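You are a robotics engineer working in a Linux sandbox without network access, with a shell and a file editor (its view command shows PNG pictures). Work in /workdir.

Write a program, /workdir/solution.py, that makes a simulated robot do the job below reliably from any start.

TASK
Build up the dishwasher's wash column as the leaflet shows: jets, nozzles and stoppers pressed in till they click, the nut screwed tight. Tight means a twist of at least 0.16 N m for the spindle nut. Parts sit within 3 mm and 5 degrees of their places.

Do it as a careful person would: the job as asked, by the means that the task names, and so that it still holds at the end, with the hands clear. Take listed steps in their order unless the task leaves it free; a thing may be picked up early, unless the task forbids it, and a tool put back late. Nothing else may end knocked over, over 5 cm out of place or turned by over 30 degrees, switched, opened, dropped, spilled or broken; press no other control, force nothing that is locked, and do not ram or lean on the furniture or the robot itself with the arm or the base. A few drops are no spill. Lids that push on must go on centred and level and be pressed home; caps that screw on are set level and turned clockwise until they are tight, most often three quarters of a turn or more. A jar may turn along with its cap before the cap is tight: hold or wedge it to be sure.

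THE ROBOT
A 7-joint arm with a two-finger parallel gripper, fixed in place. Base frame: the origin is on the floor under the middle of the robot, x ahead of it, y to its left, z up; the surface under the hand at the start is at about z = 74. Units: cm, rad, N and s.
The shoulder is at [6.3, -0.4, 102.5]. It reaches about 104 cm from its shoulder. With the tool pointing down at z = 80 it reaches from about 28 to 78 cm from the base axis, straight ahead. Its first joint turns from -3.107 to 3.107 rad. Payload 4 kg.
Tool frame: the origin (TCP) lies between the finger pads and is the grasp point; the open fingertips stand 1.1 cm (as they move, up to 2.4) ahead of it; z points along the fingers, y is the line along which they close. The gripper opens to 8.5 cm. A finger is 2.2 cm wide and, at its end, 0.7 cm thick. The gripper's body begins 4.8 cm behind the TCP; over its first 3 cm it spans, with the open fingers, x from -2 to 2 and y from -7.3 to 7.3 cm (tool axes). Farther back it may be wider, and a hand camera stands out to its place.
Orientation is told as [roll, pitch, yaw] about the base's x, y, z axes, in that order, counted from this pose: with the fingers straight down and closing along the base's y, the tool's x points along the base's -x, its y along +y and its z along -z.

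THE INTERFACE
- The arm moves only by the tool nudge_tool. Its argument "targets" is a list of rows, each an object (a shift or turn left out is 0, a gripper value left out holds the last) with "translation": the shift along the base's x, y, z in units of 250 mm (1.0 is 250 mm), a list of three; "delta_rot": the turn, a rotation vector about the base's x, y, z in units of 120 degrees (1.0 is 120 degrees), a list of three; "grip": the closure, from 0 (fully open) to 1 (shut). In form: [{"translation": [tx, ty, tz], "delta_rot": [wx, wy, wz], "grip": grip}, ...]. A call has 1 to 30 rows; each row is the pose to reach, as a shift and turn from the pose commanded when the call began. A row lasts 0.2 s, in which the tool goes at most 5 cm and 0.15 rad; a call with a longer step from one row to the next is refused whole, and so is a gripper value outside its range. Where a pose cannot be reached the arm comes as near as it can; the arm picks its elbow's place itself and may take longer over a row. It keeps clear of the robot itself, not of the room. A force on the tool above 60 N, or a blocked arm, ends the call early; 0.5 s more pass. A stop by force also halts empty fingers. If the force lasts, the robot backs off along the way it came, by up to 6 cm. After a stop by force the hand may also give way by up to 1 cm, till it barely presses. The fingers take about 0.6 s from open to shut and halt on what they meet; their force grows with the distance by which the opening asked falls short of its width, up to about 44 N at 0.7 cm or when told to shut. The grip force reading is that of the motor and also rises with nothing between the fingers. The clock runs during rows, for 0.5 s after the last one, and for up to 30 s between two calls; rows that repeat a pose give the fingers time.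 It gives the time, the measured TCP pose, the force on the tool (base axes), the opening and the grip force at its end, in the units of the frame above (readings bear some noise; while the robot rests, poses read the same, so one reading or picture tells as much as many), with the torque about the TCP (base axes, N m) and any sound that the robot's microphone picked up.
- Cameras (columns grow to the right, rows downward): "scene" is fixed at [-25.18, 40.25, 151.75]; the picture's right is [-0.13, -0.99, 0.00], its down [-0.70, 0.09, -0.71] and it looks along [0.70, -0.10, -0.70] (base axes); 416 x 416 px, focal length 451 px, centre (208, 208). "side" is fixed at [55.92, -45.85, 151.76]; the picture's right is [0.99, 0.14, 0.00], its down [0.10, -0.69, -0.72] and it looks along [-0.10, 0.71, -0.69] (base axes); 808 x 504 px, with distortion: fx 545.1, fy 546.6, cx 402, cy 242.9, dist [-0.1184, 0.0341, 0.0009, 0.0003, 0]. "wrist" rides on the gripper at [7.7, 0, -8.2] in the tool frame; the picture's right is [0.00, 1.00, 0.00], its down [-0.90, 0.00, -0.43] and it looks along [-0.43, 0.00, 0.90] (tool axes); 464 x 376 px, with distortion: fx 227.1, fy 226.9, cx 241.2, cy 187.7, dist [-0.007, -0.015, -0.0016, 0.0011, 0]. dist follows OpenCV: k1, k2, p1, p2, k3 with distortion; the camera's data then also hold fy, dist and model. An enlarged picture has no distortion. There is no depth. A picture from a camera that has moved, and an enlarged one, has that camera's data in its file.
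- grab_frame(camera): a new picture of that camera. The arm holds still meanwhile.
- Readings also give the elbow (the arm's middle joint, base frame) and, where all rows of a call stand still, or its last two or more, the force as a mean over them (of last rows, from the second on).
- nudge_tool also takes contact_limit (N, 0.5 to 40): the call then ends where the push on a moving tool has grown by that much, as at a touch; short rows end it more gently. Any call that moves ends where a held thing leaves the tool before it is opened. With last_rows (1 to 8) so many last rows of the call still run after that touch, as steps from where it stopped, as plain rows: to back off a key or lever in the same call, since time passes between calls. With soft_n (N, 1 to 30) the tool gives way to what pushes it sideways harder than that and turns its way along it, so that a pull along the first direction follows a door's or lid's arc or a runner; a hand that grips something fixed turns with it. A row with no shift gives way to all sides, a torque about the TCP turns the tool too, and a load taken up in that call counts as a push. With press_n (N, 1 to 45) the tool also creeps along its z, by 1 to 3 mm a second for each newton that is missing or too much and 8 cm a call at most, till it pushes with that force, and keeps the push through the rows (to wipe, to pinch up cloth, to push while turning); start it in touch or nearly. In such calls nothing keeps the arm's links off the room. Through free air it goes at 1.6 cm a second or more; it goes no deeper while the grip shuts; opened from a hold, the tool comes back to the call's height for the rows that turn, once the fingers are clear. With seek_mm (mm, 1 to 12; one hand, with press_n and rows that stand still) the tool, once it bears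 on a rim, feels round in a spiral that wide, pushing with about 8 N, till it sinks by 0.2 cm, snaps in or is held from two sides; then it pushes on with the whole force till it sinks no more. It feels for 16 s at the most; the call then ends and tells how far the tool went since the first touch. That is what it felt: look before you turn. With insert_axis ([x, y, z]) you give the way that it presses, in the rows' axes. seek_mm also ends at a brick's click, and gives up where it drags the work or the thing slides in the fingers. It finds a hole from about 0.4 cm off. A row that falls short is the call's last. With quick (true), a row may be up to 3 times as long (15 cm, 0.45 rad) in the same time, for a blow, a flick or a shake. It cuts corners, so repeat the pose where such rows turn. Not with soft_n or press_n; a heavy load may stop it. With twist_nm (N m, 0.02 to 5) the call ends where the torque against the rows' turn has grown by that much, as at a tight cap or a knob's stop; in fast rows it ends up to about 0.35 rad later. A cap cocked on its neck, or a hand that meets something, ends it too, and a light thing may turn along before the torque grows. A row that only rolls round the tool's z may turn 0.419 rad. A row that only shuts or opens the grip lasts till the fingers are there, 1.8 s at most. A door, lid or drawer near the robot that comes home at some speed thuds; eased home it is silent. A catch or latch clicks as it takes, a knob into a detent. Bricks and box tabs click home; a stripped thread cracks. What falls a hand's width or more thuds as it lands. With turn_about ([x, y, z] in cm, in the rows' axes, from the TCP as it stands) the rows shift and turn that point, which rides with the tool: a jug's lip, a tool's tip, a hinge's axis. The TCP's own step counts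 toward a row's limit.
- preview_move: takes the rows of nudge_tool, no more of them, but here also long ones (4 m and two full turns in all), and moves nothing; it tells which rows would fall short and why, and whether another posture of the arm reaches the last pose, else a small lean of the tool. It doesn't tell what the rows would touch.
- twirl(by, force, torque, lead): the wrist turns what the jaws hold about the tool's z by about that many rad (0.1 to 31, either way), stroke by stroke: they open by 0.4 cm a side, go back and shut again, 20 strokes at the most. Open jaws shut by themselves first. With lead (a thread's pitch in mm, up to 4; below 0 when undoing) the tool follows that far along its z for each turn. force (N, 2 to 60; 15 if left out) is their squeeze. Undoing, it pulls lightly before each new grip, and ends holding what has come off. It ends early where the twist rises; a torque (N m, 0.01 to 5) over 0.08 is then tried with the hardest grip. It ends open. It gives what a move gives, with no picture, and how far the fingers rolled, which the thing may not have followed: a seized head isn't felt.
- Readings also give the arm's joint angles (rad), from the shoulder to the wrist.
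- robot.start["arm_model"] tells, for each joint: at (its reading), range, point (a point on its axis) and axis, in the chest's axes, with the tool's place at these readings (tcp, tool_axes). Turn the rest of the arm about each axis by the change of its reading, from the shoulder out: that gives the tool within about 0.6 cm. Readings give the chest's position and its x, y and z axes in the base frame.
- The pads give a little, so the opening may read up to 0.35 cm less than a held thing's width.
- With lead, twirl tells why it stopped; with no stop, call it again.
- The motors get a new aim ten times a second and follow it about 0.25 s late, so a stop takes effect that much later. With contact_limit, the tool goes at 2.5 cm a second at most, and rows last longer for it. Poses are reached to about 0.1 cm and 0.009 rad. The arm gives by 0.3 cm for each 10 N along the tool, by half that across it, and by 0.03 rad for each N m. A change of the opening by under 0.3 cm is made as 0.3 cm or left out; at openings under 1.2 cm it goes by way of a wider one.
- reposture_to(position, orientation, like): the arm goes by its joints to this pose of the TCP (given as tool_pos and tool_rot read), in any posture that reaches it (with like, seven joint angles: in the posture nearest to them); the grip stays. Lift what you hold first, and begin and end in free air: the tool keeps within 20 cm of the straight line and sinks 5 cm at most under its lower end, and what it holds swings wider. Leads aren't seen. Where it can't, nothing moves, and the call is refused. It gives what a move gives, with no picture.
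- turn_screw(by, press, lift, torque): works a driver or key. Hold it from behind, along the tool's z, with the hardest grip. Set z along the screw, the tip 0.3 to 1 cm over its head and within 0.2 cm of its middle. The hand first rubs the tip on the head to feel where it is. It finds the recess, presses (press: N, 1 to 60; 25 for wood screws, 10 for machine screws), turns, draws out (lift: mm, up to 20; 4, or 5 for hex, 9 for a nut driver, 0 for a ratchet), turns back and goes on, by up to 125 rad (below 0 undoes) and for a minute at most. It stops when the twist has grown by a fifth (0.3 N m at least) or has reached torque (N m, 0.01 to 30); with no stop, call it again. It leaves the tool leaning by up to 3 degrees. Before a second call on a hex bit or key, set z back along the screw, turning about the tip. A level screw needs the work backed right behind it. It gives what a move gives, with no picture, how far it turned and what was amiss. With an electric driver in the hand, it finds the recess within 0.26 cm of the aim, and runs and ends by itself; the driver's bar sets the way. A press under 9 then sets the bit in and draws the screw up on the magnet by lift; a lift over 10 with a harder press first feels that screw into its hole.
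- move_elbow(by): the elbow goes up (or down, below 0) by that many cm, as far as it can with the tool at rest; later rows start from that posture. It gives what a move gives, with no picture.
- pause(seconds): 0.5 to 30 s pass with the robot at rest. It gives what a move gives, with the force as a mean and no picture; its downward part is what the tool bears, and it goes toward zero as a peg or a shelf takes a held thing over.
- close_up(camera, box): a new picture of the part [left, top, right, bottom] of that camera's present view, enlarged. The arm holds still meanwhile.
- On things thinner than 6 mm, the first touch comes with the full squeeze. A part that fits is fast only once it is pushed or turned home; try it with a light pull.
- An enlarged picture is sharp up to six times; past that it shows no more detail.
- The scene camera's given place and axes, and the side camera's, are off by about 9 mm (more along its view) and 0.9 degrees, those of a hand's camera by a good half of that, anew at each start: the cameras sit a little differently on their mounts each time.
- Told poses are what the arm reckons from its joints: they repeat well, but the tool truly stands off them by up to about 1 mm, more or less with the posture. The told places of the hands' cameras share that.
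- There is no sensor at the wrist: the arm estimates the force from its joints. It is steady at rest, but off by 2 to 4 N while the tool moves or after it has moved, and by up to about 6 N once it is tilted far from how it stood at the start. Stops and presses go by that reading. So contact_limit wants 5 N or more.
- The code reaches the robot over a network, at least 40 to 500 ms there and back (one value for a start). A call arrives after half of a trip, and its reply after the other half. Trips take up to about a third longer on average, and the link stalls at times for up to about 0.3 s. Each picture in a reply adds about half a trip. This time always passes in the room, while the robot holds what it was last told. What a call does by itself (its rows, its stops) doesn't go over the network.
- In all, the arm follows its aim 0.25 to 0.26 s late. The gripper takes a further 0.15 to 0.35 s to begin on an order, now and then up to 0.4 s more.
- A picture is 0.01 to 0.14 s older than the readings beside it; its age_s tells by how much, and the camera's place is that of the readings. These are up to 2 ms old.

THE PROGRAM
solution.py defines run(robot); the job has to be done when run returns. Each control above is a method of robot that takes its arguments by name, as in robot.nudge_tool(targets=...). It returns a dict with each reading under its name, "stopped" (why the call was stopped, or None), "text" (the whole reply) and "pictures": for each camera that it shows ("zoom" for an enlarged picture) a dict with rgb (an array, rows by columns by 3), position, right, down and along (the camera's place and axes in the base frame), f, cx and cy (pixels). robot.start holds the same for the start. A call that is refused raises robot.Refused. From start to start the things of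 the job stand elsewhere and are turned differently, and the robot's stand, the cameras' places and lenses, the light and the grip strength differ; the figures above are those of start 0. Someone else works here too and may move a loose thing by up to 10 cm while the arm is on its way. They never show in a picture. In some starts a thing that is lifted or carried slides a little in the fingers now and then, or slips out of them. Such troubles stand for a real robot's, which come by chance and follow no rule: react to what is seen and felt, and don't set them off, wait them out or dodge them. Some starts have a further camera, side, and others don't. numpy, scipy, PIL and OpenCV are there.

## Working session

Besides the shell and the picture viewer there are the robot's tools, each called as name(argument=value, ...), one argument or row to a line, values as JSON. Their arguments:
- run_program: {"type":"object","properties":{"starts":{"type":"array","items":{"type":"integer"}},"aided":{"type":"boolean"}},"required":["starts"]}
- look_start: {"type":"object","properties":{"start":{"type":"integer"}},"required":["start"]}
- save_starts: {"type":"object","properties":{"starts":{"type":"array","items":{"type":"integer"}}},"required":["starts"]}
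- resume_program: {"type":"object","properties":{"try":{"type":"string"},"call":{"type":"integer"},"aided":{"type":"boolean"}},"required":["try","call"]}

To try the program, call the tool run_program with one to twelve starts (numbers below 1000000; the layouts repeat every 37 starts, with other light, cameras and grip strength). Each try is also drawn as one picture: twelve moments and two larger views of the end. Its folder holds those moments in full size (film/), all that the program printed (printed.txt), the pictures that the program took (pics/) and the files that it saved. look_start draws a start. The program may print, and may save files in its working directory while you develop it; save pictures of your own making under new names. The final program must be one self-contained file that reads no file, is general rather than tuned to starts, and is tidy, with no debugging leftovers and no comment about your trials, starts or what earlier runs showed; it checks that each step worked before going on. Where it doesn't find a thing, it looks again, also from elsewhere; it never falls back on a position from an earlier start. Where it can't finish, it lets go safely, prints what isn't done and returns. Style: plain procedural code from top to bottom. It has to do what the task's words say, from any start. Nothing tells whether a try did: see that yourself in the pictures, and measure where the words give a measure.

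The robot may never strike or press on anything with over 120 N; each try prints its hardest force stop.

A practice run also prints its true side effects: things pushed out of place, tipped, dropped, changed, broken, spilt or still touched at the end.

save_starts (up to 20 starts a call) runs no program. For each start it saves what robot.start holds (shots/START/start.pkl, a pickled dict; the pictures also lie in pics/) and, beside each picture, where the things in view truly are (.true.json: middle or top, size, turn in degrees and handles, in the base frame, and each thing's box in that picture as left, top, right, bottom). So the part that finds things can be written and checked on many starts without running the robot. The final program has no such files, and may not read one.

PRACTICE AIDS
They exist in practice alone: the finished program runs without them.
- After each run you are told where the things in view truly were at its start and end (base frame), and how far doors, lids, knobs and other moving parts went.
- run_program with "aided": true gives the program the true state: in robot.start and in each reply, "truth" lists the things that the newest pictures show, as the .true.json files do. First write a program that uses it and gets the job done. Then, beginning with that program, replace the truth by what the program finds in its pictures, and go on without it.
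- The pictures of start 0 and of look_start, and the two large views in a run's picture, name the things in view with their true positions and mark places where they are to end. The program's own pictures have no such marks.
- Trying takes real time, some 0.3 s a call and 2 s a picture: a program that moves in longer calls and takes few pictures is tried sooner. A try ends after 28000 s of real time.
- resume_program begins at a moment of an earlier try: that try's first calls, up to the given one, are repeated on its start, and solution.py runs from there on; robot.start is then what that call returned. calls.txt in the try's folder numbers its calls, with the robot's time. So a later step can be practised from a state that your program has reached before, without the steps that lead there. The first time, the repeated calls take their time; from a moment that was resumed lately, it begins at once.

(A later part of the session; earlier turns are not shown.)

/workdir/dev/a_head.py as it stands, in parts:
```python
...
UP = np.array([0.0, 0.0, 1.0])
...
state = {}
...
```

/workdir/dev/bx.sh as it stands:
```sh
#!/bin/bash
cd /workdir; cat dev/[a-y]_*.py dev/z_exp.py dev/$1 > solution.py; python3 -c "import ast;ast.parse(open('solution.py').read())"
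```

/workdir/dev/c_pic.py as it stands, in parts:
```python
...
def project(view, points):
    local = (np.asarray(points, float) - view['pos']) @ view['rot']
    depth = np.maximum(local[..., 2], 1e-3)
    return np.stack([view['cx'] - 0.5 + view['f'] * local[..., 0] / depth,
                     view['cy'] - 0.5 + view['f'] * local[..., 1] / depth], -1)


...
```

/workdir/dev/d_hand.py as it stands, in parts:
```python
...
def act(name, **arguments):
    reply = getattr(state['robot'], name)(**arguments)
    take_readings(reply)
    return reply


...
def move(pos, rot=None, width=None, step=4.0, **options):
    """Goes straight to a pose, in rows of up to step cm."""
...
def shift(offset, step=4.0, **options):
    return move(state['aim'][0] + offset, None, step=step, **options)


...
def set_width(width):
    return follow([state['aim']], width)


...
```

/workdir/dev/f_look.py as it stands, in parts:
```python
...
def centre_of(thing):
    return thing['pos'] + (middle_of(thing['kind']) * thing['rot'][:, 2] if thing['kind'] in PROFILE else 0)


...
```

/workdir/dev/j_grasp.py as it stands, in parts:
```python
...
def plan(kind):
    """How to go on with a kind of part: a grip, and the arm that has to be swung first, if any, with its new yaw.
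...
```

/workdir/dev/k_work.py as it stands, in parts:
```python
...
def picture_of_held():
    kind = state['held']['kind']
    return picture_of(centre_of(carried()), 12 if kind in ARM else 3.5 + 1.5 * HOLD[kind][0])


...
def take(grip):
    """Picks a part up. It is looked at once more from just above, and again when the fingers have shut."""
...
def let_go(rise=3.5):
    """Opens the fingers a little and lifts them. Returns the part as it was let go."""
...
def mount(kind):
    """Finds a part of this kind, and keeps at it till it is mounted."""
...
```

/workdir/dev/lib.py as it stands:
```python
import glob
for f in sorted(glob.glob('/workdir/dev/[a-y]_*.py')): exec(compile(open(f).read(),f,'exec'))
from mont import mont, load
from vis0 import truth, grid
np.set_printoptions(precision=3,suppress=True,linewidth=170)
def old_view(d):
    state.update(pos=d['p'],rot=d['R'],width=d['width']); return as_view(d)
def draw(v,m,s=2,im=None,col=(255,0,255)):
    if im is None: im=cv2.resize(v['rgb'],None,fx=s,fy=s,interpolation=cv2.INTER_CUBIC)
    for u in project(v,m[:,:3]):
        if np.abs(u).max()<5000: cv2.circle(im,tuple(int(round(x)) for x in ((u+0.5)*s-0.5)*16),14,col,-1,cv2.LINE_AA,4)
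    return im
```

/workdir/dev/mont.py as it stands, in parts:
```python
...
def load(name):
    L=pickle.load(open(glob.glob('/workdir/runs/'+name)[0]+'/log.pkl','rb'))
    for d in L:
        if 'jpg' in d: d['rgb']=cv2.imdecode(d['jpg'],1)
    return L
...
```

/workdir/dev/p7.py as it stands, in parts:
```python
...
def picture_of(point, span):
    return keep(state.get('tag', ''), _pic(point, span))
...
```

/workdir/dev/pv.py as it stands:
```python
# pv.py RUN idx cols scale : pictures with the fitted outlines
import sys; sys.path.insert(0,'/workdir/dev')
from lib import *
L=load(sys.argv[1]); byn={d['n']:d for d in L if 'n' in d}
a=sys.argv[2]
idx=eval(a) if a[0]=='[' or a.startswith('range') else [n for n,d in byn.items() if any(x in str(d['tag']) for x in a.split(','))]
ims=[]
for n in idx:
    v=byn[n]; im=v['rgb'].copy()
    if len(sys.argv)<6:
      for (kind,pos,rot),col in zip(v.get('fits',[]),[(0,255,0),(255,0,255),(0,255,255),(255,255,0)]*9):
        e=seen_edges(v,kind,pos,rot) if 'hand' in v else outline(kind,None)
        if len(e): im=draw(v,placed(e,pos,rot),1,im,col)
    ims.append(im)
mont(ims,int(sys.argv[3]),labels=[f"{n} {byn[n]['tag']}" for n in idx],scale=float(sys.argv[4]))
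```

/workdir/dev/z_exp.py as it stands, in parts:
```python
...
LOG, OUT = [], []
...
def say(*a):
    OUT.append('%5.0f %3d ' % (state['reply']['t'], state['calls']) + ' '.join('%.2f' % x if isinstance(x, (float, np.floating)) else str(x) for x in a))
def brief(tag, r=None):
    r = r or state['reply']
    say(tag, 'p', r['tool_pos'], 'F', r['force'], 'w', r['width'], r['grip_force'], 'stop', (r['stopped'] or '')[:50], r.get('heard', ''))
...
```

View /workdir/m.png

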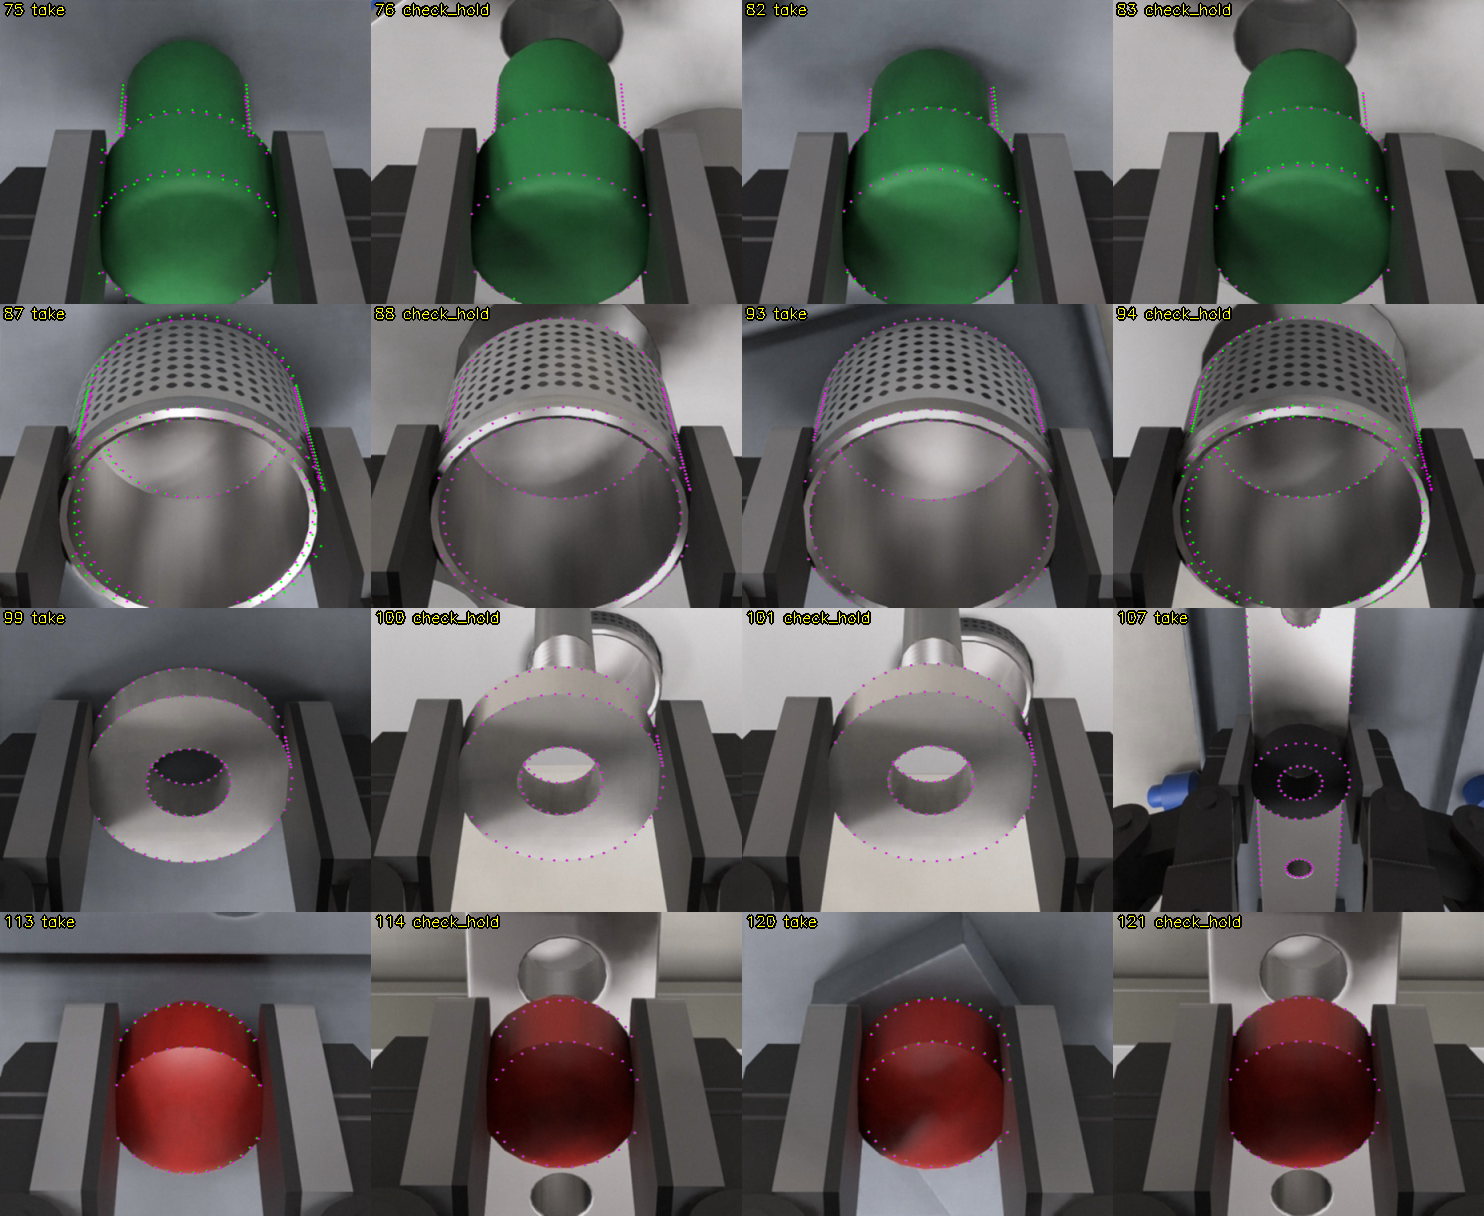

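```bash
cd /workdir; cat > /tmp/q.py <<'E'
import sys; sys.path.insert(0,'/workdir/dev')
from lib import *
L=load('013_start0'); byn={d['n']:d for d in L if 'n' in d}
for n in [74,75,76,82,83,87,88,93,94,99,100,101,107,113,114,120,121,122]:
    v=byn[n]; p,R=v['hand']; tp,tr=v['told']
    print(n,v['tag'],(tp-p)@R,(R.T@tr)[:,2],v['f'],v['cx'],v['cy'], v.get('age_s'), project(v,p+R@[0,0,2]))
print(byn[75].keys())
E
python3 /tmp/q.py; sed -n 168,175p runs/013_start0/calls.txt | cut -c1-200;  awk '/MOUNT/{f=1} f' runs/013_start0/out.txt | cut -c1-170 | tail -n +151 | grep -v 'fit refit_held' | head -30
```

```text
74 refit_loose [ 7.673  0.06  -8.196] [-0.429 -0.     0.904] 975.8 230.5 190.6 0.032 [230.421 386.026]
75 take [ 7.727  0.103 -8.228] [-0.429 -0.001  0.903] 1202.0 232.9 10.1 0.027 [230.517 252.045]
76 check_hold [ 7.719  0.026 -8.231] [-0.43  -0.002  0.903] 1203.3 232.6 7.6 0.035 [237.325 248.723]
82 take [ 7.754  0.011 -8.216] [-0.429  0.     0.903] 1195.6 232.6 14.2 0.042 [236.322 257.591]
83 check_hold [ 7.75  -0.004 -8.247] [-0.43  -0.001  0.903] 1195.6 232.6 13.8 0.025 [238.491 253.924]
87 take [ 7.705 -0.103 -8.184] [-0.431 -0.     0.902] 963.2 232.7 24.0 0.04 [244.572 216.345]
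88 check_hold [ 7.753 -0.037 -8.222] [-0.43  -0.001  0.903] 964.1 232.9 22.2 0.053 [240.697 217.543]
93 take [ 7.777  0.067 -8.2  ] [-0.43  -0.     0.903] 960.8 232.9 26.6 0.052 [232.216 223.33 ]
94 check_hold [ 7.705 -0.067 -8.22 ] [-0.43  -0.     0.903] 961.6 232.7 25.6 0.024 [241.879 217.665]
99 take [ 7.749 -0.069 -8.226] [-0.43  -0.     0.903] 1049.5 232.3 -19.3 0.029 [242.186 193.283]
100 check_hold [ 7.711 -0.078 -8.19 ] [-0.43  -0.003  0.903] 1051.4 232.3 -21.6 0.034 [244.992 189.899]
101 check_hold [ 7.751 -0.028 -8.259] [-0.429 -0.001  0.903] 1067.4 232.8 -26.4 0.028 [239.958 188.709]
107 take [ 7.764 -0.045 -8.23 ] [-0.43  -0.     0.903] 474.3 232.3 71.4 0.025 [235.708 167.489]
113 take [ 7.722  0.066 -8.2  ] [-0.43  -0.     0.903] 1268.3 232.7 -45.9 0.024 [232.412 210.246]
114 check_hold [ 7.708 -0.09  -8.272] [-0.429  0.002  0.903] 1272.7 233.0 -53.5 0.039 [244.528 199.727]
120 take [ 7.709 -0.053 -8.216] [-0.43  -0.002  0.903] 1267.0 232.4 -43.5 0.034 [244.989 209.477]
121 check_hold [ 7.729 -0.011 -8.165] [-0.431  0.001  0.902] 1268.3 232.7 -45.4 0.026 [238.548 211.802]
122 sight_hole [ 7.723 -0.002 -8.166] [-0.431  0.     0.902] 569.4 229.1 139.0 0.031 [231.418 254.075]
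dict_keys(['position', 'right', 'down', 'along', 'f', 'cx', 'cy', 'age_s', 'told', 'hand', 'width', 'pos', 'rot', 'tag', 'p', 'R', 'jpg', 'held', 'n', 'fits', 'rgb'])
168 230.4 s close_up
169 231.8 s nudge_tool
170 232.9 s nudge_tool
171 234.0 s nudge_tool
172 235.3 s nudge_tool
173 235.5 s close_up
174 236.9 s nudge_tool
175 238.1 s nudge_tool
  510 384     fit refit_loose stopper share 0.99 d [-0.04  0.05  0.  ] turn [-0.  0.  0.] #124
  520 392    taken w 1.95 held [-0.02  0.    2.49] lean 0
  520 392   seat [-14.4   0.    0. ] lean 0 head -2 short 0.00
  524 395 !! SETBACK in check_hold the stopper is not seen in the fingers [60.12 35.05 86.1 ] w 1.95 [0.483, 0.981, -0.246, 0.906, 0.223, 1.279, -0.145] #127
  524 395   > regain
  525 396   seat [-14.4   0.    0. ] lean 0 head -2 short 0.00
  526 398 !! SETBACK in check_hold the stopper is not seen in the fingers [60.08 35.15 86.11] w 1.95 [0.485, 0.979, -0.243, 0.908, 0.218, 1.276, -0.145] #128
  526 398   > regain
  528 399   seat [-14.4   0.    0. ] lean 0 head -2 short 0.00
  529 401 !! SETBACK in check_hold the stopper is not seen in the fingers [60.11 35.15 86.06] w 1.95 [0.487, 0.981, -0.239, 0.904, 0.215, 1.278, -0.141] #129
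  529 401   > regain
  531 402   > park
  540 406    .park 5 p [52.78, 7.26, 77.58] F [0.6, -0.7, 2.1] w 1.95 43.70 stop stopped in row 13: the force on the tool changed b 
  547 413   identify stopper [52.79  7.23 75.41] share 1.00 [52.77  7.36 75.48] [-0.  0.  1.] #130
  547 413   plan stopper seat [52.77  7.36 75.37] tilt 0 lean 0 0 head 6 w 2.00 3.40 cost 0.61 0.00 short 0 
  552 415     fit refit_loose stopper share 0.96 d [-0.03  0.02  0.  ] turn [ 0. -0.  0.] #131
  561 423    taken w 1.99 held [-0.04  0.    2.5 ] lean 0
  561 423   seat [-14.4   0.    0. ] lean 0 head -2 short 0.00
  564 426 !! SETBACK in check_hold the stopper is not seen in the fingers [60.12 35.14 86.09] w 1.99 [0.667, 0.965, 0.241, 0.92, -0.204, 1.278, 0.079] #134
  564 426   > regain
  566 427   seat [-14.4   0.    0. ] lean 0 head -2 short 0.00
  567 429 !! SETBACK in feel_in the stopper has slid in the fingers [60.07 35.05 86.1 ] w 1.99 [0.665, 0.963, 0.234, 0.925, -0.199, 1.272, 0.077] #135
  567 429   > regain
  569 430   seat [-14.4   0.    0. ] lean 1 head -2 short 0.00
  570 432 !! SETBACK in check_hold the stopper is not seen in the fingers [60.16 35.1  86.28] w 1.99 [0.677, 0.953, 0.264, 0.942, -0.227, 1.257, 0.093] #136
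  570 432   > regain
  572 433   > park
  583 437    .park 5 p [52.77, 7.1, 77.6] F [-0.7, -0.6, 0.3] w 1.95 43.90 stop stopped in row 13: the force on the tool changed b 
  590 444   identify stopper [52.8   7.21 75.25] share 0.99 [52.77  7.16 75.43] [-0.01 -0.01  1.  ] #137
  590 444   plan stopper seat [52.77  7.16 75.37] tilt 1 lean 0 -0 head -39 w 2.00 3.40 cost 0.61 0.00 short 0 
```

```bash
cd /workdir; for s in 3 10; do echo == $s; awk '/MOUNT/{f=1} f' runs/013_start$s/out.txt | cut -c1-150 | grep -v 'fit refit_held\|regain\|  seat \|has slid\|not seen in the f' | head -75; done
```

```text
== 3
  229 155 MOUNT bung
  229 155   plan bung seat [77.25 16.53 76.15] tilt 0 lean 10 10 head 2 w 2.60 4.00 cost 0.47 0.28 short 0.05 
  234 157     fit refit_loose bung share 0.93 d [-0.06 -0.05  0.  ] turn [ 0. -0. -0.] #74
  246 167    taken w 2.48 held [-0.55  0.    2.41] lean 10
  258 176    .feel_in 7 p [49.4, 25.85, 81.27] F [1.8, 0.5, 0.4] w 2.48 42.50 stop stopped in row 8: the force on the tool changed by 
  273 188    fed h 0.50 sag 0.00 
  278 192     fit sits bung share 0.86 d [ 0.1  -0.09  0.09] turn [ 2.  1. -1.] #79
  278 192    sits True
  278 192 MOUNT cup
  278 192   plan cup seat [44.75 47.19 76.06] tilt 0 lean 0 0 head -6 w 4.30 5.70 cost 0.12 0.04 short 0.16 
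  283 195     fit refit_loose cup share 0.68 d [-0.07 -0.09 -0.  ] turn [-0.  1. -0.] #81
  294 203    taken w 4.28 held [-0.16  0.    4.24] lean 2
  307 211    fed h 0.24 sag 0.00 
  311 215     fit sits cup share 0.51 d [ 0.02 -0.03  0.07] turn [ 1. -1. -0.] #84
  311 215    sits True
  311 215 MOUNT cup
  311 215   plan cup seat [76.96 26.42 76.06] tilt 0 lean 20 20 head -20 w 4.30 5.70 cost 0.50 0.07 short 0.17 
  314 217     fit refit_loose cup share 0.74 d [-0.08 -0.05  0.  ] turn [0. 0. 2.] #86
  329 229    taken w 4.19 held [-1.36  0.    4.23] lean 20
  345 241    fed h 0.49 sag 0.00 
  348 245     fit sits cup share 0.71 d [-0.06 -0.02  0.27] turn [-0.  1. -0.] #90
  348 245    sits True
  348 245 MOUNT ring
  348 245   plan ring seat [64.52  8.19 74.76] tilt 0 lean 0 0 head -53 w 3.20 4.60 cost 0.51 0.26 short 2.61 
  355 248     fit refit_loose ring share 0.92 d [-0.13  0.02  0.  ] turn [0. 0. 1.] #92
  361 251    .touch_down 5 p [64.39, 8.15, 76.54] F [1.0, -0.6, 0.2] w 4.59 0.50 stop stopped in row 10: the force on the tool changed b 
  361 251    rise 0.06
  366 256    taken w 3.13 held [-0.05  0.    2.34] lean 1
  375 262    .feel_in 7 p [52.5, 29.27, 89.2] F [1.0, -0.8, 0.6] w 3.13 43.10 stop stopped in row 3: the force on the tool changed by 
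  375 262    fed h 7.92 sag 0.00 
  379 266     fit sits ring share 0.76 d [-0.01 -0.03  0.06] turn [-0.  0. -0.] #95
  379 266    sits True
  379 266 MOUNT wash arm
  379 266   plan wash arm seat [31.46 51.23 76.82] tilt 1 lean 0 0 head -19 w 3.00 4.40 cost 0.31 0.23 short 1.65 
  385 269     fit refit_loose wash arm share 0.92 d [ 0.06 -0.05 -0.  ] turn [ 0. -0. -0.] #97
  395 276    taken w 3.01 held [-0.01  0.    0.9 ] lean 0
  406 284    .feel_in 7 p [52.63, 29.07, 90.86] F [1.4, 0.8, 1.7] w 3.01 43.40 stop stopped in row 8: the force on the tool changed by 
  414 291    .feel_in 7 p [52.62, 29.16, 90.82] F [1.4, 1.1, 0.6] w 3.01 42.60 stop stopped in row 8: the force on the tool changed by 
  418 295    .feel_in 7 p [52.69, 29.11, 90.81] F [1.3, 0.9, 0.2] w 3.01 42.80 stop stopped in row 8: the force on the tool changed by 
  425 300    .feel_in 7 p [52.45, 29.24, 89.42] F [1.3, 0.2, 0.2] w 3.01 43.10 stop stopped in row 4: the force on the tool changed by 
  425 300    fed h 6.92 sag 0.00 
  428 304     fit sits wash arm share 0.78 d [-0.    0.06  0.03] turn [ 0.  0. -0.] #105
  428 304    sits True
  432 307     arm wash arm share 0.90 d [ 0.01 -0.02 -0.  ] dyaw 0.08 off 0.08 #106
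  432 307 MOUNT stopper
  432 307   plan stopper seat [45.28 55.15 75.58] tilt 0 lean 0 -0 head -70 w 2.00 3.40 cost 0.63 0.00 short 0 
  438 309     fit refit_loose stopper share 0.91 d [-0.1  -0.06  0.  ] turn [ 0.  0. -0.] #108
  446 315    taken w 2.01 held [-0.    0.    2.54] lean 0
  453 322     arm wash arm share 0.71 d [ 0.04 -0.04  0.  ] dyaw -0.24 off -0.16 #112
  458 325    .feel_in 7 p [42.01, 39.13, 84.06] F [1.6, 0.1, 2.3] w 2.01 42.80 stop stopped in row 8: the force on the tool changed by 
  464 331   > park
  480 341   identify stopper [59.57  7.19 74.93] share 1.00 [59.42  6.63 75.5 ] [-0. -0.  1.] #116
  480 341   plan stopper seat [59.42  6.63 75.37] tilt 0 lean 0 -0 head -82 w 2.00 3.40 cost 0.61 0.00 short 0 
  485 343     fit refit_loose stopper share 1.00 d [-0.06  0.01  0.  ] turn [0. 0. 0.] #117
  494 351    taken w 1.95 held [-0.09  0.    2.5 ] lean -0
  500 355     arm wash arm share 0.76 d [ 0.06 -0.06  0.  ] dyaw 0.47 off 0.31 #120
  508 361    .feel_in 7 p [41.76, 39.02, 83.26] F [0.1, 1.1, 2.7] w 1.95 42.90 stop stopped in row 10: the force on the tool changed b 
  508 361    fed h -0.60 sag 0.72 
  514 362    .press 24 p [42.04, 39.32, 83.22] F [-0.2, 0.9, 5.3] w 1.95 42.90 stop stopped in row 21: the force on the tool changed b 
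  514 362    press False 83.22 [-0.2, 0.9, 5.3]
  518 366     fit sits stopper share 0.97 d [ 0.05 -0.06  0.2 ] turn [1. 0. 0.] #121
  518 366    sits True
  518 366   > press_with_fingertips
  524 368    .press_with_fingertips 7 p [41.78, 38.94, 84.55] F [1.7, 0.7, 2.5] w 0.00 34.30 stop stopped in row 15: the force on the tool changed b 
  529 369    .press 24 p [42.08, 39.34, 84.37] F [1.2, -0.2, 5.6] w 0.00 34.30 stop stopped in row 21: the force on the tool changed b snap
  529 369    press True 84.37 [1.2, -0.2, 5.6]
  532 371 MOUNT stopper
  532 371   plan stopper seat [23.82 55.89 74.86] tilt 0 lean 0 0 head -72 w 2.00 3.40 cost 0.64 0.00 short 0 
  536 374     fit refit_loose stopper share 0.61 d [ 0.13 -0.09 -0.  ] turn [-0.  0.  2.] #123
  545 381    taken w 2.01 held [0.03 0.   2.44] lean -0
  558 391   > park
  574 401   identify stopper [60.01  7.25 74.98] share 0.95 [59.93  6.94 75.  ] [-0. -0.  1.] #129
  574 401   plan stopper seat [59.93  6.94 75.26] tilt 0 lean 0 0 head 113 w 2.00 3.40 cost 0.64 0.00 short 0 
  586 405     fit refit_loose stopper share 0.62 d [ 0.02  0.11 -0.  ] turn [-0. -0. -3.] #130
  598 415    taken w 2.01 held [-0.03  0.    2.43] lean 0
== 10
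  228 154 MOUNT bung
  228 154   plan bung seat [80.53 22.05 76.25] tilt 1 lean 20 21 head -17 w 2.60 4.00 cost 0.64 0.15 short 0.08 
  232 156     fit refit_loose bung share 0.76 d [-0.01  0.05  0.  ] turn [ 0. -0. -0.] #74
  240 163    taken w 2.47 held [-0.72  0.    2.4 ] lean 21
  256 172    fed h 0.15 sag 0.00 
  259 176     fit sits bung share 0.96 d [-0.03 -0.04  0.09] turn [ 0.  0. -0.] #77
  259 176    sits True
  259 176 MOUNT cup
  259 176   plan cup seat [52.26 53.21 76.16] tilt 1 lean -5 -4 head -139 w 4.30 5.70 cost 0.29 0.04 short 0.17 
  271 181     fit refit_loose cup share 0.69 d [-0.05 -0.01  0.  ] turn [0. 1. 1.] #79
  281 190    taken w 4.26 held [0.12 0.   4.34] lean -4
  295 200    fed h 0.17 sag 0.00 
  298 204     fit sits cup share 0.47 d [ 0.01 -0.05 -0.14] turn [-1. -1. -0.] #82
  298 204    sits True
  298 204 MOUNT cup
  298 204   plan cup seat [74.28 24.09 76.15] tilt 0 lean 10 10 head 11 w 4.30 5.70 cost 0.34 0.08 short 0.17 
  301 206     fit refit_loose cup share 0.63 d [-0.09  0.01  0.  ] turn [-0.  1. -0.] #84
  313 217    taken w 4.07 held [-0.82  0.    4.33] lean 11
  328 229    fed h 0.48 sag 0.00 
  331 233     fit sits cup share 0.26 d [-0.01 -0.1   0.12] turn [ 0.  1. -0.] #88
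  331 233    sits False
  331 233   > search
  339 241   identify cup [50.87 31.18 76.48] share 0.16 [50.   30.82 76.35] [-0.71 -0.7   0.03] #91
  349 247   identify cup [44.47 31.78 76.03] share 0.24 [44.51 31.8  76.47] [-0.2   0.98  0.01] #94
  354 251   identify cup [46.47 21.98 76.03] share 0.24 [46.63 21.96 76.66] [ 0.18 -0.87 -0.45] #96
  361 255   identify cup [44.47 31.98 76.48] share 0.27 [44.58 31.81 76.71] [-0.2   0.98  0.03] #98
  366 259   identify cup [46.27 21.98 76.48] share 0.34 [46.3  21.98 77.49] [-0.97 -0.21  0.1 ] #100
  411 292   identify cup [88.67  5.18 76.03] share 0.23 [89.65  5.15 76.66] [-0.71 -0.7  -0.05] #120
  423 297   identify cup [98.27  3.18 76.03] share 0.12 [99.96  3.82 74.62] [0.02 0.01 1.  ] #122
  434 302   identify cup [60.07 60.78 76.03] share 0.11 [58.42 59.53 75.21] [-0.56  0.78 -0.27] #124
  446 307   identify cup [97.47 -3.62 76.03] share 0.10 [97.14 -2.6  77.32] [-0.72 -0.7  -0.03] #126
  458 312   identify cup [59.87 35.18 76.48] share 0.24 [59.83 35.14 77.45] [-0.19  0.88 -0.44] #128
  463 316   identify cup [44.47 31.78 76.48] share 0.22 [43.96 31.5  75.57] [-0.98 -0.2   0.05] #130
  473 320   identify cup [ 36.07 -28.42  76.48] share 0.23 [ 35.27 -27.68  75.16] [-0.   -1.    0.06] #132
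  485 325   identify cup [95.87  2.58 76.48] share 0.17 [97.11  2.45 75.74] [ 0.26 -0.96  0.04] #134
  527 364   identify cup [27.87 60.38 76.03] share 0.00 [27.21 61.34 75.68] [ 0.23 -0.97  0.01] #158
  535 368   identify cup [65.07 55.58 76.03] share 0.19 [66.13 57.07 76.  ] [ 0.1   0.4  -0.91] #160
  542 372   identify cup [60.07 60.78 76.03] share 0.13 [61.14 62.76 76.26] [-0.66  0.75 -0.02] #162
  549 376   identify cup [33.07 62.98 76.03] share 0.05 [34.51 63.33 73.77] [ 0.73 -0.62 -0.3 ] #164
  560 380   identify cup [69.27 -2.22 76.48] share 0.22 [70.48 -1.58 76.39] [0.72 0.69 0.08] #166
  566 384   identify cup [46.87 21.78 76.48] share 0.12 [46.4  21.3  72.99] [-0.23  0.9  -0.36] #168
  571 388   identify cup [44.67 31.98 76.48] share 0.28 [44.47 31.94 76.51] [ 0.2  -0.98 -0.05] #170
  578 392   identify cup [81.87 37.58 76.48] share 0.23 [83.05 37.64 76.69] [0.69 0.59 0.42] #172
  585 393 !! SETBACK in travel the arm fell short [ 73.85 -13.35 100.92] w 8.51 [-0.344, 1.169, 0.356, 0.028, -0.724, 1.918, 1.447] #173
  586 394   > search
  633 428   identify cup [101.27  16.58  76.03] share 0.25 [101.43  15.89  76.72] [0.48 0.8  0.36] #192
  646 433   identify cup [98.27  3.38 76.03] share 0.12 [99.76  3.65 74.92] [ 0.03 -0.03  1.  ] #194
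  655 438   identify cup [78.27 43.18 76.03] share 0.29 [78.01 44.9  75.93] [-0.86 -0.51  0.  ] #196
  662 442   identify cup [88.67  5.18 76.03] share 0.24 [89.27  5.21 76.66] [-0.73  0.68  0.05] #198
  678 447   identify cup [102.47  16.38  76.48] share 0.23 [101.1   15.76  77.35] [0.49 0.8  0.35] #200
  690 453   identify cup [86.07 34.18 76.48] share 0.13 [86.06 35.35 76.85] [-0.73  0.68  0.07] #202
  698 458   identify cup [94.07  9.78 76.48] share 0.28 [94.82 11.45 75.04] [-0.71  0.71  0.05] #204
  706 462   identify cup [44.47 31.78 76.48] share 0.28 [44.47 31.94 76.7 ] [ 0.2  -0.98 -0.06] #206
  754 503   identify cup [27.87 60.38 76.03] share 0.04 [28.13 61.56 74.74] [0.7  0.71 0.03] #230
  762 507   identify cup [65.07 55.58 76.03] share 0.15 [66.19 57.23 75.85] [ 0.11  0.4  -0.91] #232
  768 511   identify cup [60.07 60.78 76.03] share 0.09 [61.45 62.18 74.2 ] [-0.71 -0.7  -0.05] #234
  777 515   identify cup [31.07 40.78 76.03] share 0.20 [31.82 40.66 74.37] [-0.71 -0.71  0.  ] #236
  786 519   identify cup [69.27 -2.22 76.48] share 0.21 [70.67 -1.48 82.34] [ 0.71 -0.7   0.1 ] #238
  794 523   identify cup [44.67 31.98 76.48] share 0.25 [44.29 31.52 75.71] [-0.98 -0.21 -0.01] #240
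  800 527   identify cup [46.87 21.78 76.48] share 0.15 [46.62 21.9  76.4 ] [ 0.2  -0.98 -0.07] #242
  813 532   identify cup [ 23.67 -30.02  76.48] share 0.22 [ 24.37 -30.73  77.13] [ 0.    1.   -0.06] #244
  820 533 !! SETBACK in travel the arm fell short [ 62.64 -29.53 107.4 ] w 8.51 [-0.595, 1.038, -0.101, 0.086, -0.159, 2.037, 1.604] #245
  821 534   > search
  868 568   identify cup [101.47  16.78  76.03] share 0.23 [101.49  15.86  76.71] [0.49 0.8  0.35] #264
  882 573   identify cup [98.47  3.18 76.03] share 0.17 [99.98  3.82 74.77] [ 0.01 -0.03  1.  ] #266
  896 579   identify cup [33.47 63.98 76.03] share 0.07 [34.96 63.96 75.68] [-0.7  -0.71 -0.08] #268
  907 583   identify cup [88.67  5.18 76.03] share 0.25 [89.3   5.17 76.72] [-0.73  0.68  0.03] #270
  918 588   identify cup [86.07 34.18 76.48] share 0.16 [87.26 34.59 72.65] [-0.71 -0.59 -0.39] #272
  926 593   identify cup [69.67 -2.62 76.48] share 0.23 [70.69 -1.71 76.35] [0.7  0.71 0.05] #274
  934 597   identify cup [91.07  5.38 76.48] share 0.28 [90.45  6.6  75.57] [-0.72  0.69  0.08] #276
  942 602   identify cup [94.27  9.78 76.48] share 0.28 [94.98 10.61 76.5 ] [-0.29 -0.22  0.93] #278
  985 641   identify cup [27.87 60.38 76.03] share 0.01 [27.88 60.99 75.85] [-0.21  0.31 -0.93] #302
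  995 646   identify cup [65.07 55.58 76.03] share 0.18 [65.66 56.48 76.57] [0.53 0.85 0.05] #304
 1003 651   identify cup [47.67 57.18 76.03] share 0.06 [46.75 57.94 76.6 ] [-0.74 -0.65 -0.13] #306
 1009 655   identify cup [60.07 60.78 76.03] share 0.15 [62.02 61.65 76.55] [-0.64  0.76 -0.05] #308
```

```bash
cd /workdir; cat >> dev/z_exp.py <<'E'
def restore(robot, folder, call):
    L = pickle.load(open('/workdir/runs/%s/log.pkl' % folder, 'rb'))
    S = [d for d in L if d['tag'] == 'state']
    state.update([d for d in S if d.get('call') == call][0]['state']); state['clutter'] = S[-1]['clutter']
    LOG.append(dict(tag='none'))
    aim = state['aim']; act('pause', seconds=0.5); state['aim'] = aim
def verbose():
    def after(r, path, width=None, **k):
        say('      go', state['tag'], len(path), path[-1][0], k, '->', r['tool_pos'], r['force'], r['ft_torque'], 'w', r['width'], (r['stopped'] or '')[:200], r.get('heard', ''))
    f = globals()['follow']
    def g(path, width=None, **k):
        r = f(path, width, **k); after(r, path, width, **k); return r
    globals()['follow'] = g
E
cat > dev/p9.py <<'E'
def experiment(robot):
    restore(robot, '013_start3', 307)
    r = act('close_up', camera='wrist', box=[100,100,300,300]); say(list(r.keys()), r['text'])
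    verbose()
    global check_hold
    check_hold = lambda: True
    f = picture_of
    def pic(*a):
        v = f(*a); say('      pic', (v['told'][0] - state['pos']) @ state['rot'], state['pos']); return v
    globals()['picture_of'] = pic
    mount('stopper')
E
dev/bx.sh p9.py; sed -n 305,310p runs/013_start3/calls.txt; head -3 runs/013_start3/calls.txt
```

```text
305 431.0 s nudge_tool
306 432.4 s move_elbow
307 432.6 s close_up
308 438.4 s nudge_tool
309 438.6 s close_up
310 439.8 s nudge_tool
1 0.2 s grab_frame
2 0.6 s grab_frame
3 1.6 s nudge_tool
```

resume_program(
  try="013_start3",
  call=307,
)

```text
start 3: the program ran to its end; ended at 466 s after 22 calls; force stops 0; side effects: none; picture: runs/014_start3/film.png
truly, at the start (base frame, cm): wash column middle [52.5, 29.3, 81.1], turned -42.0 degrees; filter cup middle [44.7, 47.3, 76.1], turned 165.0 degrees; filter cup middle [76.9, 26.5, 76.1], turned 152.0 degrees; drain bung middle [77.2, 16.6, 76.2], turned 139.0 degrees; slip ring middle [33.2, 30.2, 74.8], turned 3.0 degrees; slip ring middle [64.5, 8.2, 74.8], turned 93.0 degrees; spacer bush middle [34.5, 36.5, 75.2], turned -118.0 degrees; wash arm middle [31.4, 51.3, 76.5], turned 45.0 degrees; rinse arm middle [76.7, 6.0, 76.2], turned 45.0 degrees; wash jet middle [29.2, 34.4, 75.2], turned 143.0 degrees; wash jet middle [24.7, 30.6, 74.8], turned 167.0 degrees; wash jet middle [26.0, 62.9, 74.8], turned 155.0 degrees; wash jet middle [39.0, 43.8, 75.2], turned -51.0 degrees; arm stopper middle [23.8, 55.9, 75.0], turned -124.0 degrees; arm stopper middle [45.2, 55.2, 75.6], turned -45.0 degrees; rinse nozzle middle [74.8, -7.3, 74.7], turned 48.0 degrees
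truly, at the end (base frame, cm): wash column middle [52.5, 29.3, 81.1], turned -42.0 degrees; filter cup middle [57.9, 25.9, 76.5], turned 54.0 degrees; filter cup middle [48.6, 34.4, 76.5], turned 125.0 degrees; drain bung middle [49.3, 25.7, 76.6], turned -148.0 degrees; slip ring middle [33.2, 30.2, 74.8], turned 3.0 degrees; slip ring middle [52.5, 29.2, 79.4], turned 164.0 degrees; spacer bush middle [34.5, 36.5, 75.2], turned -118.0 degrees; wash arm middle [52.5, 29.3, 81.1], turned -42.0 degrees; rinse arm middle [76.7, 6.0, 76.2], turned 45.0 degrees; wash jet middle [29.1, 34.9, 75.2], turned 97.0 degrees; wash jet middle [24.7, 30.6, 74.8], turned 167.0 degrees; wash jet middle [26.0, 62.9, 74.8], turned 155.0 degrees; wash jet middle [39.5, 44.0, 75.2], turned 14.0 degrees; arm stopper middle [23.8, 55.9, 75.0], turned -124.0 degrees; arm stopper middle [41.8, 39.0, 81.6], turned 17.0 degrees; rinse nozzle middle [74.8, -7.3, 74.7], turned 48.0 degrees
```

```bash
cd /workdir; cut -c1-420 runs/014_start3/out.txt | grep -v '   \.'
```

```text
  434 309 ['stopped', 'text', '1.88 times; it has an f, cx and cy of its own', 'pictures'] 1.88 times; it has an f, cx and cy of its own
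  434 309 MOUNT stopper
  434 309   plan stopper seat [45.28 55.15 75.58] tilt 0 lean 0 -0 head -70 w 2.00 3.40 cost 0.63 0.00 short 0 
  439 310       go take 10 [45.28 55.15 81.38] {} -> [45.31, 55.19, 81.43] [1.4, 0.4, 0.1] [-0.04, 0.18, -0.1] w 3.44  
  439 311       pic [ 7.71  0.02 -8.19] [45.31 55.19 81.43]
  439 311     fit refit_loose stopper share 0.92 d [-0.09 -0.04  0.  ] turn [ 0.  0. -0.] #2
  440 312       go take 1 [45.19 55.11 80.88] {} -> [45.15, 55.14, 80.84] [1.1, -0.2, 1.3] [0.21, 0.15, -0.06] w 3.44  
  442 313       go take 7 [45.19 55.11 77.88] {'contact_limit': 8} -> [45.19, 55.12, 77.85] [1.7, -0.5, -0.8] [0.23, 0.21, -0.02] w 3.44  
  444 314       go take 1 [45.19 55.11 77.88] {} -> [45.18, 55.12, 77.93] [1.7, -0.5, -0.6] [0.25, 0.21, 0.0] w 3.44  
  445 315       go take 1 [45.19 55.11 77.88] {} -> [45.18, 55.12, 77.92] [1.7, -0.6, -0.7] [0.24, 0.21, 0.0] w 2.01  
  445 316       pic [ 7.77 -0.03 -8.21] [45.18 55.12 77.92]
  445 316     fit refit_held stopper share 0.57 d [-0.04 -0.03 -0.  ] turn [ 0.  0. -0.] #3
  445 316     fit refit_held stopper share 0.71 d [ 0.05 -0.06  0.08] turn [-0. -0.  0.] #3
  447 317       go take 3 [45.19 55.11 80.88] {} -> [45.21, 55.13, 80.97] [0.9, -0.2, 0.0] [0.11, 0.21, -0.14] w 2.01  
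  447 317    taken w 2.01 held [-0.02  0.    2.56] lean 0
  447 317   seat [-14.4   0.    0. ] lean 0 head 0 short 0.00
  448 318       go feel_in 1 [45.19 55.11 82.81] {} -> [45.2, 55.13, 82.77] [1.6, 0.4, -0.1] [0.02, 0.21, -0.03] w 2.01  
  450 319       go feel_in 9 [41.79 38.91 86.21] {} -> [41.83, 38.94, 86.3] [2.7, -0.1, 1.1] [0.17, 0.38, -0.02] w 2.01  
  450 320       pic [ 7.73  0.07 -8.12] [41.83 38.94 86.3 ]
  450 320     arm wash arm share 0.69 d [ 0.03 -0.02  0.  ] dyaw -0.24 off -0.16 #4
  452 321       go feel_in 1 [41.86 38.93 85.21] {} -> [41.89, 38.94, 85.24] [1.3, 1.0, 0.7] [-0.12, 0.2, 0.01] w 2.01  
  453 322       go feel_in 4 [41.86 38.93 84.41] {'contact_limit': 7} -> [41.9, 38.96, 84.41] [1.3, -0.8, 0.8] [0.18, 0.25, 0.03] w 2.01  
  456 323       go feel_in 10 [41.86 38.93 82.59] {'contact_limit': 7} -> [41.84, 39.09, 83.4] [0.2, 1.0, 2.2] [0.13, 0.19, -0.09] w 2.01 stopped in row 10: the force on the tool changed by as much as was asked; the commanded pose now lies on the row's line, as far along as the tool got 
  456 323    fed h -0.51 sag 0.72 
  462 324       go press 21 [41.84 39.09 81.4 ] {'contact_limit': 24} -> [42.16, 39.46, 83.2] [0.0, 1.2, 4.3] [0.14, 0.2, 0.02] w 2.01 stopped in row 21: the force on the tool changed by as much as was asked; the commanded pose now lies on the row's line, as far along as the tool got snap
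  462 324    press True 83.20 [0.0, 1.2, 4.3]
  463 325       go put_on_seat 4 [41.86 38.93 83.91] {} -> [41.73, 38.93, 83.64] [-1.5, 1.4, 0.7] [0.22, 0.13, 0.04] w 2.01  
  464 326       go put_on_seat 1 [41.73 38.93 83.64] {} -> [41.86, 38.85, 83.62] [1.9, -0.2, -0.6] [0.15, 0.39, 0.02] w 3.04  
  466 327       go put_on_seat 2 [41.86 38.85 87.12] {} -> [41.8, 38.89, 87.19] [1.8, 1.0, -0.7] [0.06, 0.18, 0.01] w 3.04  
  466 327 DONE
```

```bash
cd /workdir; awk '/MOUNT/{f=1} f' runs/013_start10/out.txt | cut -c1-150 | awk '$1>298' | grep -v 'identify\|fell short\|> search\|regain' | head -40; python3 dev/pv.py 013_start10 "[82,86,87,88,89,90]" 3 1
```

```text
  301 206     fit refit_loose cup share 0.63 d [-0.09  0.01  0.  ] turn [-0.  1. -0.] #84
  312 216     fit refit_held cup share 0.71 d [-0.03  0.02 -0.  ] turn [-0.  0.  0.] #85
  312 216     fit refit_held cup share 0.73 d [-0.02  0.03 -0.01] turn [-0.  0.  0.] #85
  313 217    taken w 4.07 held [-0.82  0.    4.33] lean 11
  313 217   seat [-6.2  1.2 -2.2] lean 11 head -73 short 0.17
  318 221     fit refit_held cup share 0.46 d [ 0.07 -0.04  0.21] turn [ 0.  0. -0.] #86
  318 221     fit refit_held cup share 0.48 d [ 0.06 -0.03  0.2 ] turn [ 0.  0. -0.] #86
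  318 221 !! SETBACK in feel_in the cup has slid in the fingers [46.99 28.33 82.87] w 4.07 [0.991, 0.696, 0.426, 1.693, -0.117, 0.756, -1.243] #87
  320 222   seat [-6.2  1.2 -2.2] lean 12 head -73 short 0.38
  322 225     fit refit_held cup share 0.52 d [ 0.05 -0.    0.07] turn [ 0.  0. -0.] #87
  322 225     fit refit_held cup share 0.50 d [ 0.    0.03 -0.01] turn [0. 0. 0.] #87
  328 229    fed h 0.48 sag 0.00 
  331 233     fit sits cup share 0.26 d [-0.01 -0.1   0.12] turn [ 0.  1. -0.] #88
  331 233    sits False
 3496 2211 ENDED Unfinished('the cup could not be mounted')
```

View /workdir/m.png

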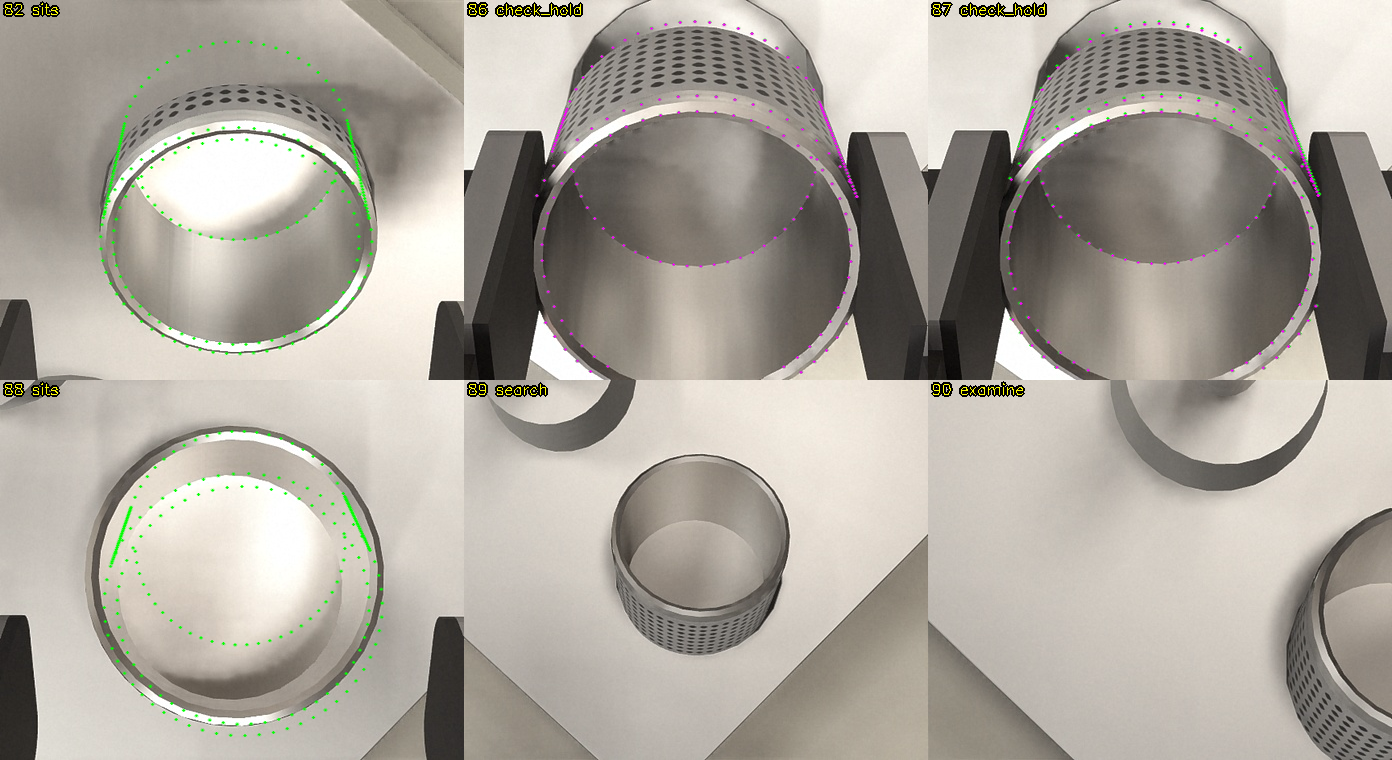

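```bash
cd /workdir; cat > dev/p10.py <<'E'
def experiment(robot):
    np.set_printoptions(precision=3)
    restore(robot, '013_start10', 204)
    def cam(tag):
        r = act('close_up', camera='wrist', box=[200,150,280,220])['pictures']['zoom']
        return np.array(r['position'])
    rng = np.random.default_rng(0)
    p0, R0 = state['aim']
    for i in range(7):
        p = p0 + 6*UP + rng.uniform(-1,1,3)*(3 if i%2 else 0.4)
        move(p, R0)
        rd = state['pos'].copy(), state['rot'].copy(); aim = state['aim']
        c1 = cam('a'); act('pause', seconds=0.5); rd2 = state['pos'].copy(), state['rot'].copy(); c2 = cam('b')
        act('pause', seconds=1.0); rd3 = state['pos'].copy(), state['rot'].copy(); c3 = cam('c'); state['aim'] = aim
        say('miss', rd[0]-p, rd2[0]-p, rd3[0]-p, 'cam', (c1-rd[0])@rd[1], (c2-rd2[0])@rd2[1], (c3-rd3[0])@rd3[1], 'moved', c2-c1, c3-c2)
    g, _, _ = plan('cup')
    take(g); brief('light')
    for w in (3.9, 3.6, 3.3, 0):
        set_width(w); brief('w%.1f' % w); picture_of_held()
    shift(-2.9*UP); let_go(); picture_of(centre_of(g['part']), 8)
E
dev/bx.sh p10.py
```

```text
(no output)
```

resume_program(
  try="013_start10",
  call=204,
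)

```text
start 10: the program ran to its end; ended at 356 s after 65 calls; force stops 0; side effects: none; picture: runs/015_start10/film.png
truly, at the start (base frame, cm): wash column middle [53.3, 28.2, 81.1], turned 12.0 degrees; filter cup middle [52.3, 53.1, 76.1], turned -45.0 degrees; filter cup middle [74.2, 23.9, 76.1], turned -113.0 degrees; drain bung middle [80.5, 21.9, 76.2], turned 156.0 degrees; slip ring middle [37.6, 34.9, 74.8], turned 4.0 degrees; slip ring middle [60.7, 9.9, 74.8], turned 15.0 degrees; spacer bush middle [46.0, 46.3, 75.2], turned -70.0 degrees; wash arm middle [35.0, 54.8, 76.5], turned 45.0 degrees; rinse arm middle [80.3, 9.6, 76.2], turned 45.0 degrees; wash jet middle [37.1, 41.7, 75.2], turned 147.0 degrees; wash jet middle [24.6, 37.8, 74.8], turned 152.0 degrees; wash jet middle [34.1, 65.0, 74.8], turned -63.0 degrees; wash jet middle [41.7, 51.6, 75.7], turned -45.0 degrees; arm stopper middle [28.6, 62.0, 75.0], turned 53.0 degrees; arm stopper middle [48.8, 58.7, 75.6], turned -45.0 degrees; rinse nozzle middle [67.3, 16.0, 75.1], turned -38.0 degrees
truly, at the end (base frame, cm): wash column middle [53.3, 28.2, 81.1], turned 12.0 degrees; filter cup middle [59.2, 30.8, 76.5], turned 95.0 degrees; filter cup middle [74.3, 23.9, 76.1], turned -113.0 degrees; drain bung middle [54.2, 23.7, 76.6], turned -62.0 degrees; slip ring middle [37.6, 34.9, 74.8], turned 4.0 degrees; slip ring middle [60.7, 9.9, 74.8], turned 15.0 degrees; spacer bush middle [46.0, 46.3, 75.2], turned -70.0 degrees; wash arm middle [35.0, 54.8, 76.5], turned 45.0 degrees; rinse arm middle [80.3, 9.6, 76.2], turned 45.0 degrees; wash jet middle [37.1, 42.2, 75.2], turned 83.0 degrees; wash jet middle [24.6, 37.8, 74.8], turned 152.0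 degrees; wash jet middle [34.1, 65.0, 74.8], turned -63.0 degrees; wash jet middle [41.7, 51.6, 75.7], turned -45.0 degrees; arm stopper middle [28.6, 62.0, 75.0], turned 53.0 degrees; arm stopper middle [48.8, 58.7, 75.6], turned -45.0 degrees; rinse nozzle middle [67.7, 15.8, 75.1], turned -31.0 degrees
```

```bash
cd /workdir; cut -c1-420 runs/015_start10/out.txt
```

```text
  305 211 miss [-0.109  0.039 -0.076] [-0.089  0.049 -0.086] [-0.089  0.049 -0.076] cam [ 7.738  0.093 -8.214] [ 7.734  0.071 -8.204] [ 7.735  0.071 -8.194] moved [ 0.    0.02 -0.02] [0. 0. 0.]
  310 217 miss [0.032 0.075 0.05 ] [0.062 0.055 0.05 ] [0.052 0.055 0.05 ] cam [ 7.715  0.186 -8.236] [ 7.722  0.086 -8.207] [ 7.729  0.094 -8.208] moved [ 0.    0.01 -0.03] [0. 0. 0.]
  315 223 miss [0.066 0.041 0.032] [0.066 0.041 0.042] [0.066 0.031 0.042] cam [ 7.729  0.042 -8.158] [ 7.734  0.052 -8.198] [ 7.742  0.046 -8.199] moved [0.   0.01 0.05] [0. 0. 0.]
  320 229 miss [ 0.041  0.059 -0.01 ] [0.021 0.019 0.   ] [0.021 0.009 0.   ] cam [ 7.691  0.077 -8.142] [ 7.723  0.094 -8.198] [ 7.725  0.08  -8.198] moved [ 0.   -0.03  0.08] [-0.01  0.    0.  ]
  325 235 miss [0.025 0.038 0.003] [0.055 0.058 0.023] [0.055 0.058 0.033] cam [ 7.77   0.074 -8.252] [ 7.713  0.086 -8.225] [ 7.714  0.086 -8.215] moved [ 0.   -0.01 -0.02] [0. 0. 0.]
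  330 241 miss [ 0.147 -0.025  0.078] [0.107 0.045 0.048] [0.107 0.045 0.048] cam [ 7.78  -0.077 -8.191] [ 7.736  0.052 -8.178] [ 7.736  0.052 -8.178] moved [ 0.04 -0.05 -0.04] [0. 0. 0.]
  335 247 miss [-0.059  0.146  0.024] [-0.069  0.136  0.024] [-0.069  0.136  0.024] cam [ 7.706  0.083 -8.161] [ 7.72   0.084 -8.172] [ 7.72   0.084 -8.172] moved [0.   0.   0.01] [0. 0. 0.]
  335 247   plan cup seat [74.279 24.087 76.147] tilt 0 lean 10 10 head 11 w 4.30 5.70 cost 0.34 0.08 short 0.17 
  338 249     fit refit_loose cup share 0.59 d [-0.12   0.025  0.   ] turn [-0.  1.  1.] #1
  345 254     fit refit_held cup share 0.70 d [-0.021 -0.014  0.   ] turn [-0.  1. -0.] #2
  345 254     fit refit_held cup share 0.82 d [0.043 0.045 0.094] turn [ 0. -0.  0.] #2
  346 255    taken w 4.07 held [-0.837  0.     4.313] lean 12
  346 255 light p [74.19, 24.03, 81.8] F [0.3, 0.0, -0.1] w 4.07 1.10 stop  
  348 256 w3.9 p [74.21, 24.04, 81.79] F [0.3, 0.0, 0.4] w 4.07 18.10 stop  
  349 258 w3.6 p [74.21, 24.04, 81.78] F [0.3, 0.0, 0.4] w 4.07 18.10 stop  
  350 260 w3.3 p [74.21, 24.04, 81.77] F [0.2, 0.0, 0.5] w 4.07 35.50 stop  
  352 262 w0.0 p [74.21, 24.04, 81.77] F [0.2, 0.0, 0.5] w 4.07 35.60 stop  
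  355 267 DONE
```

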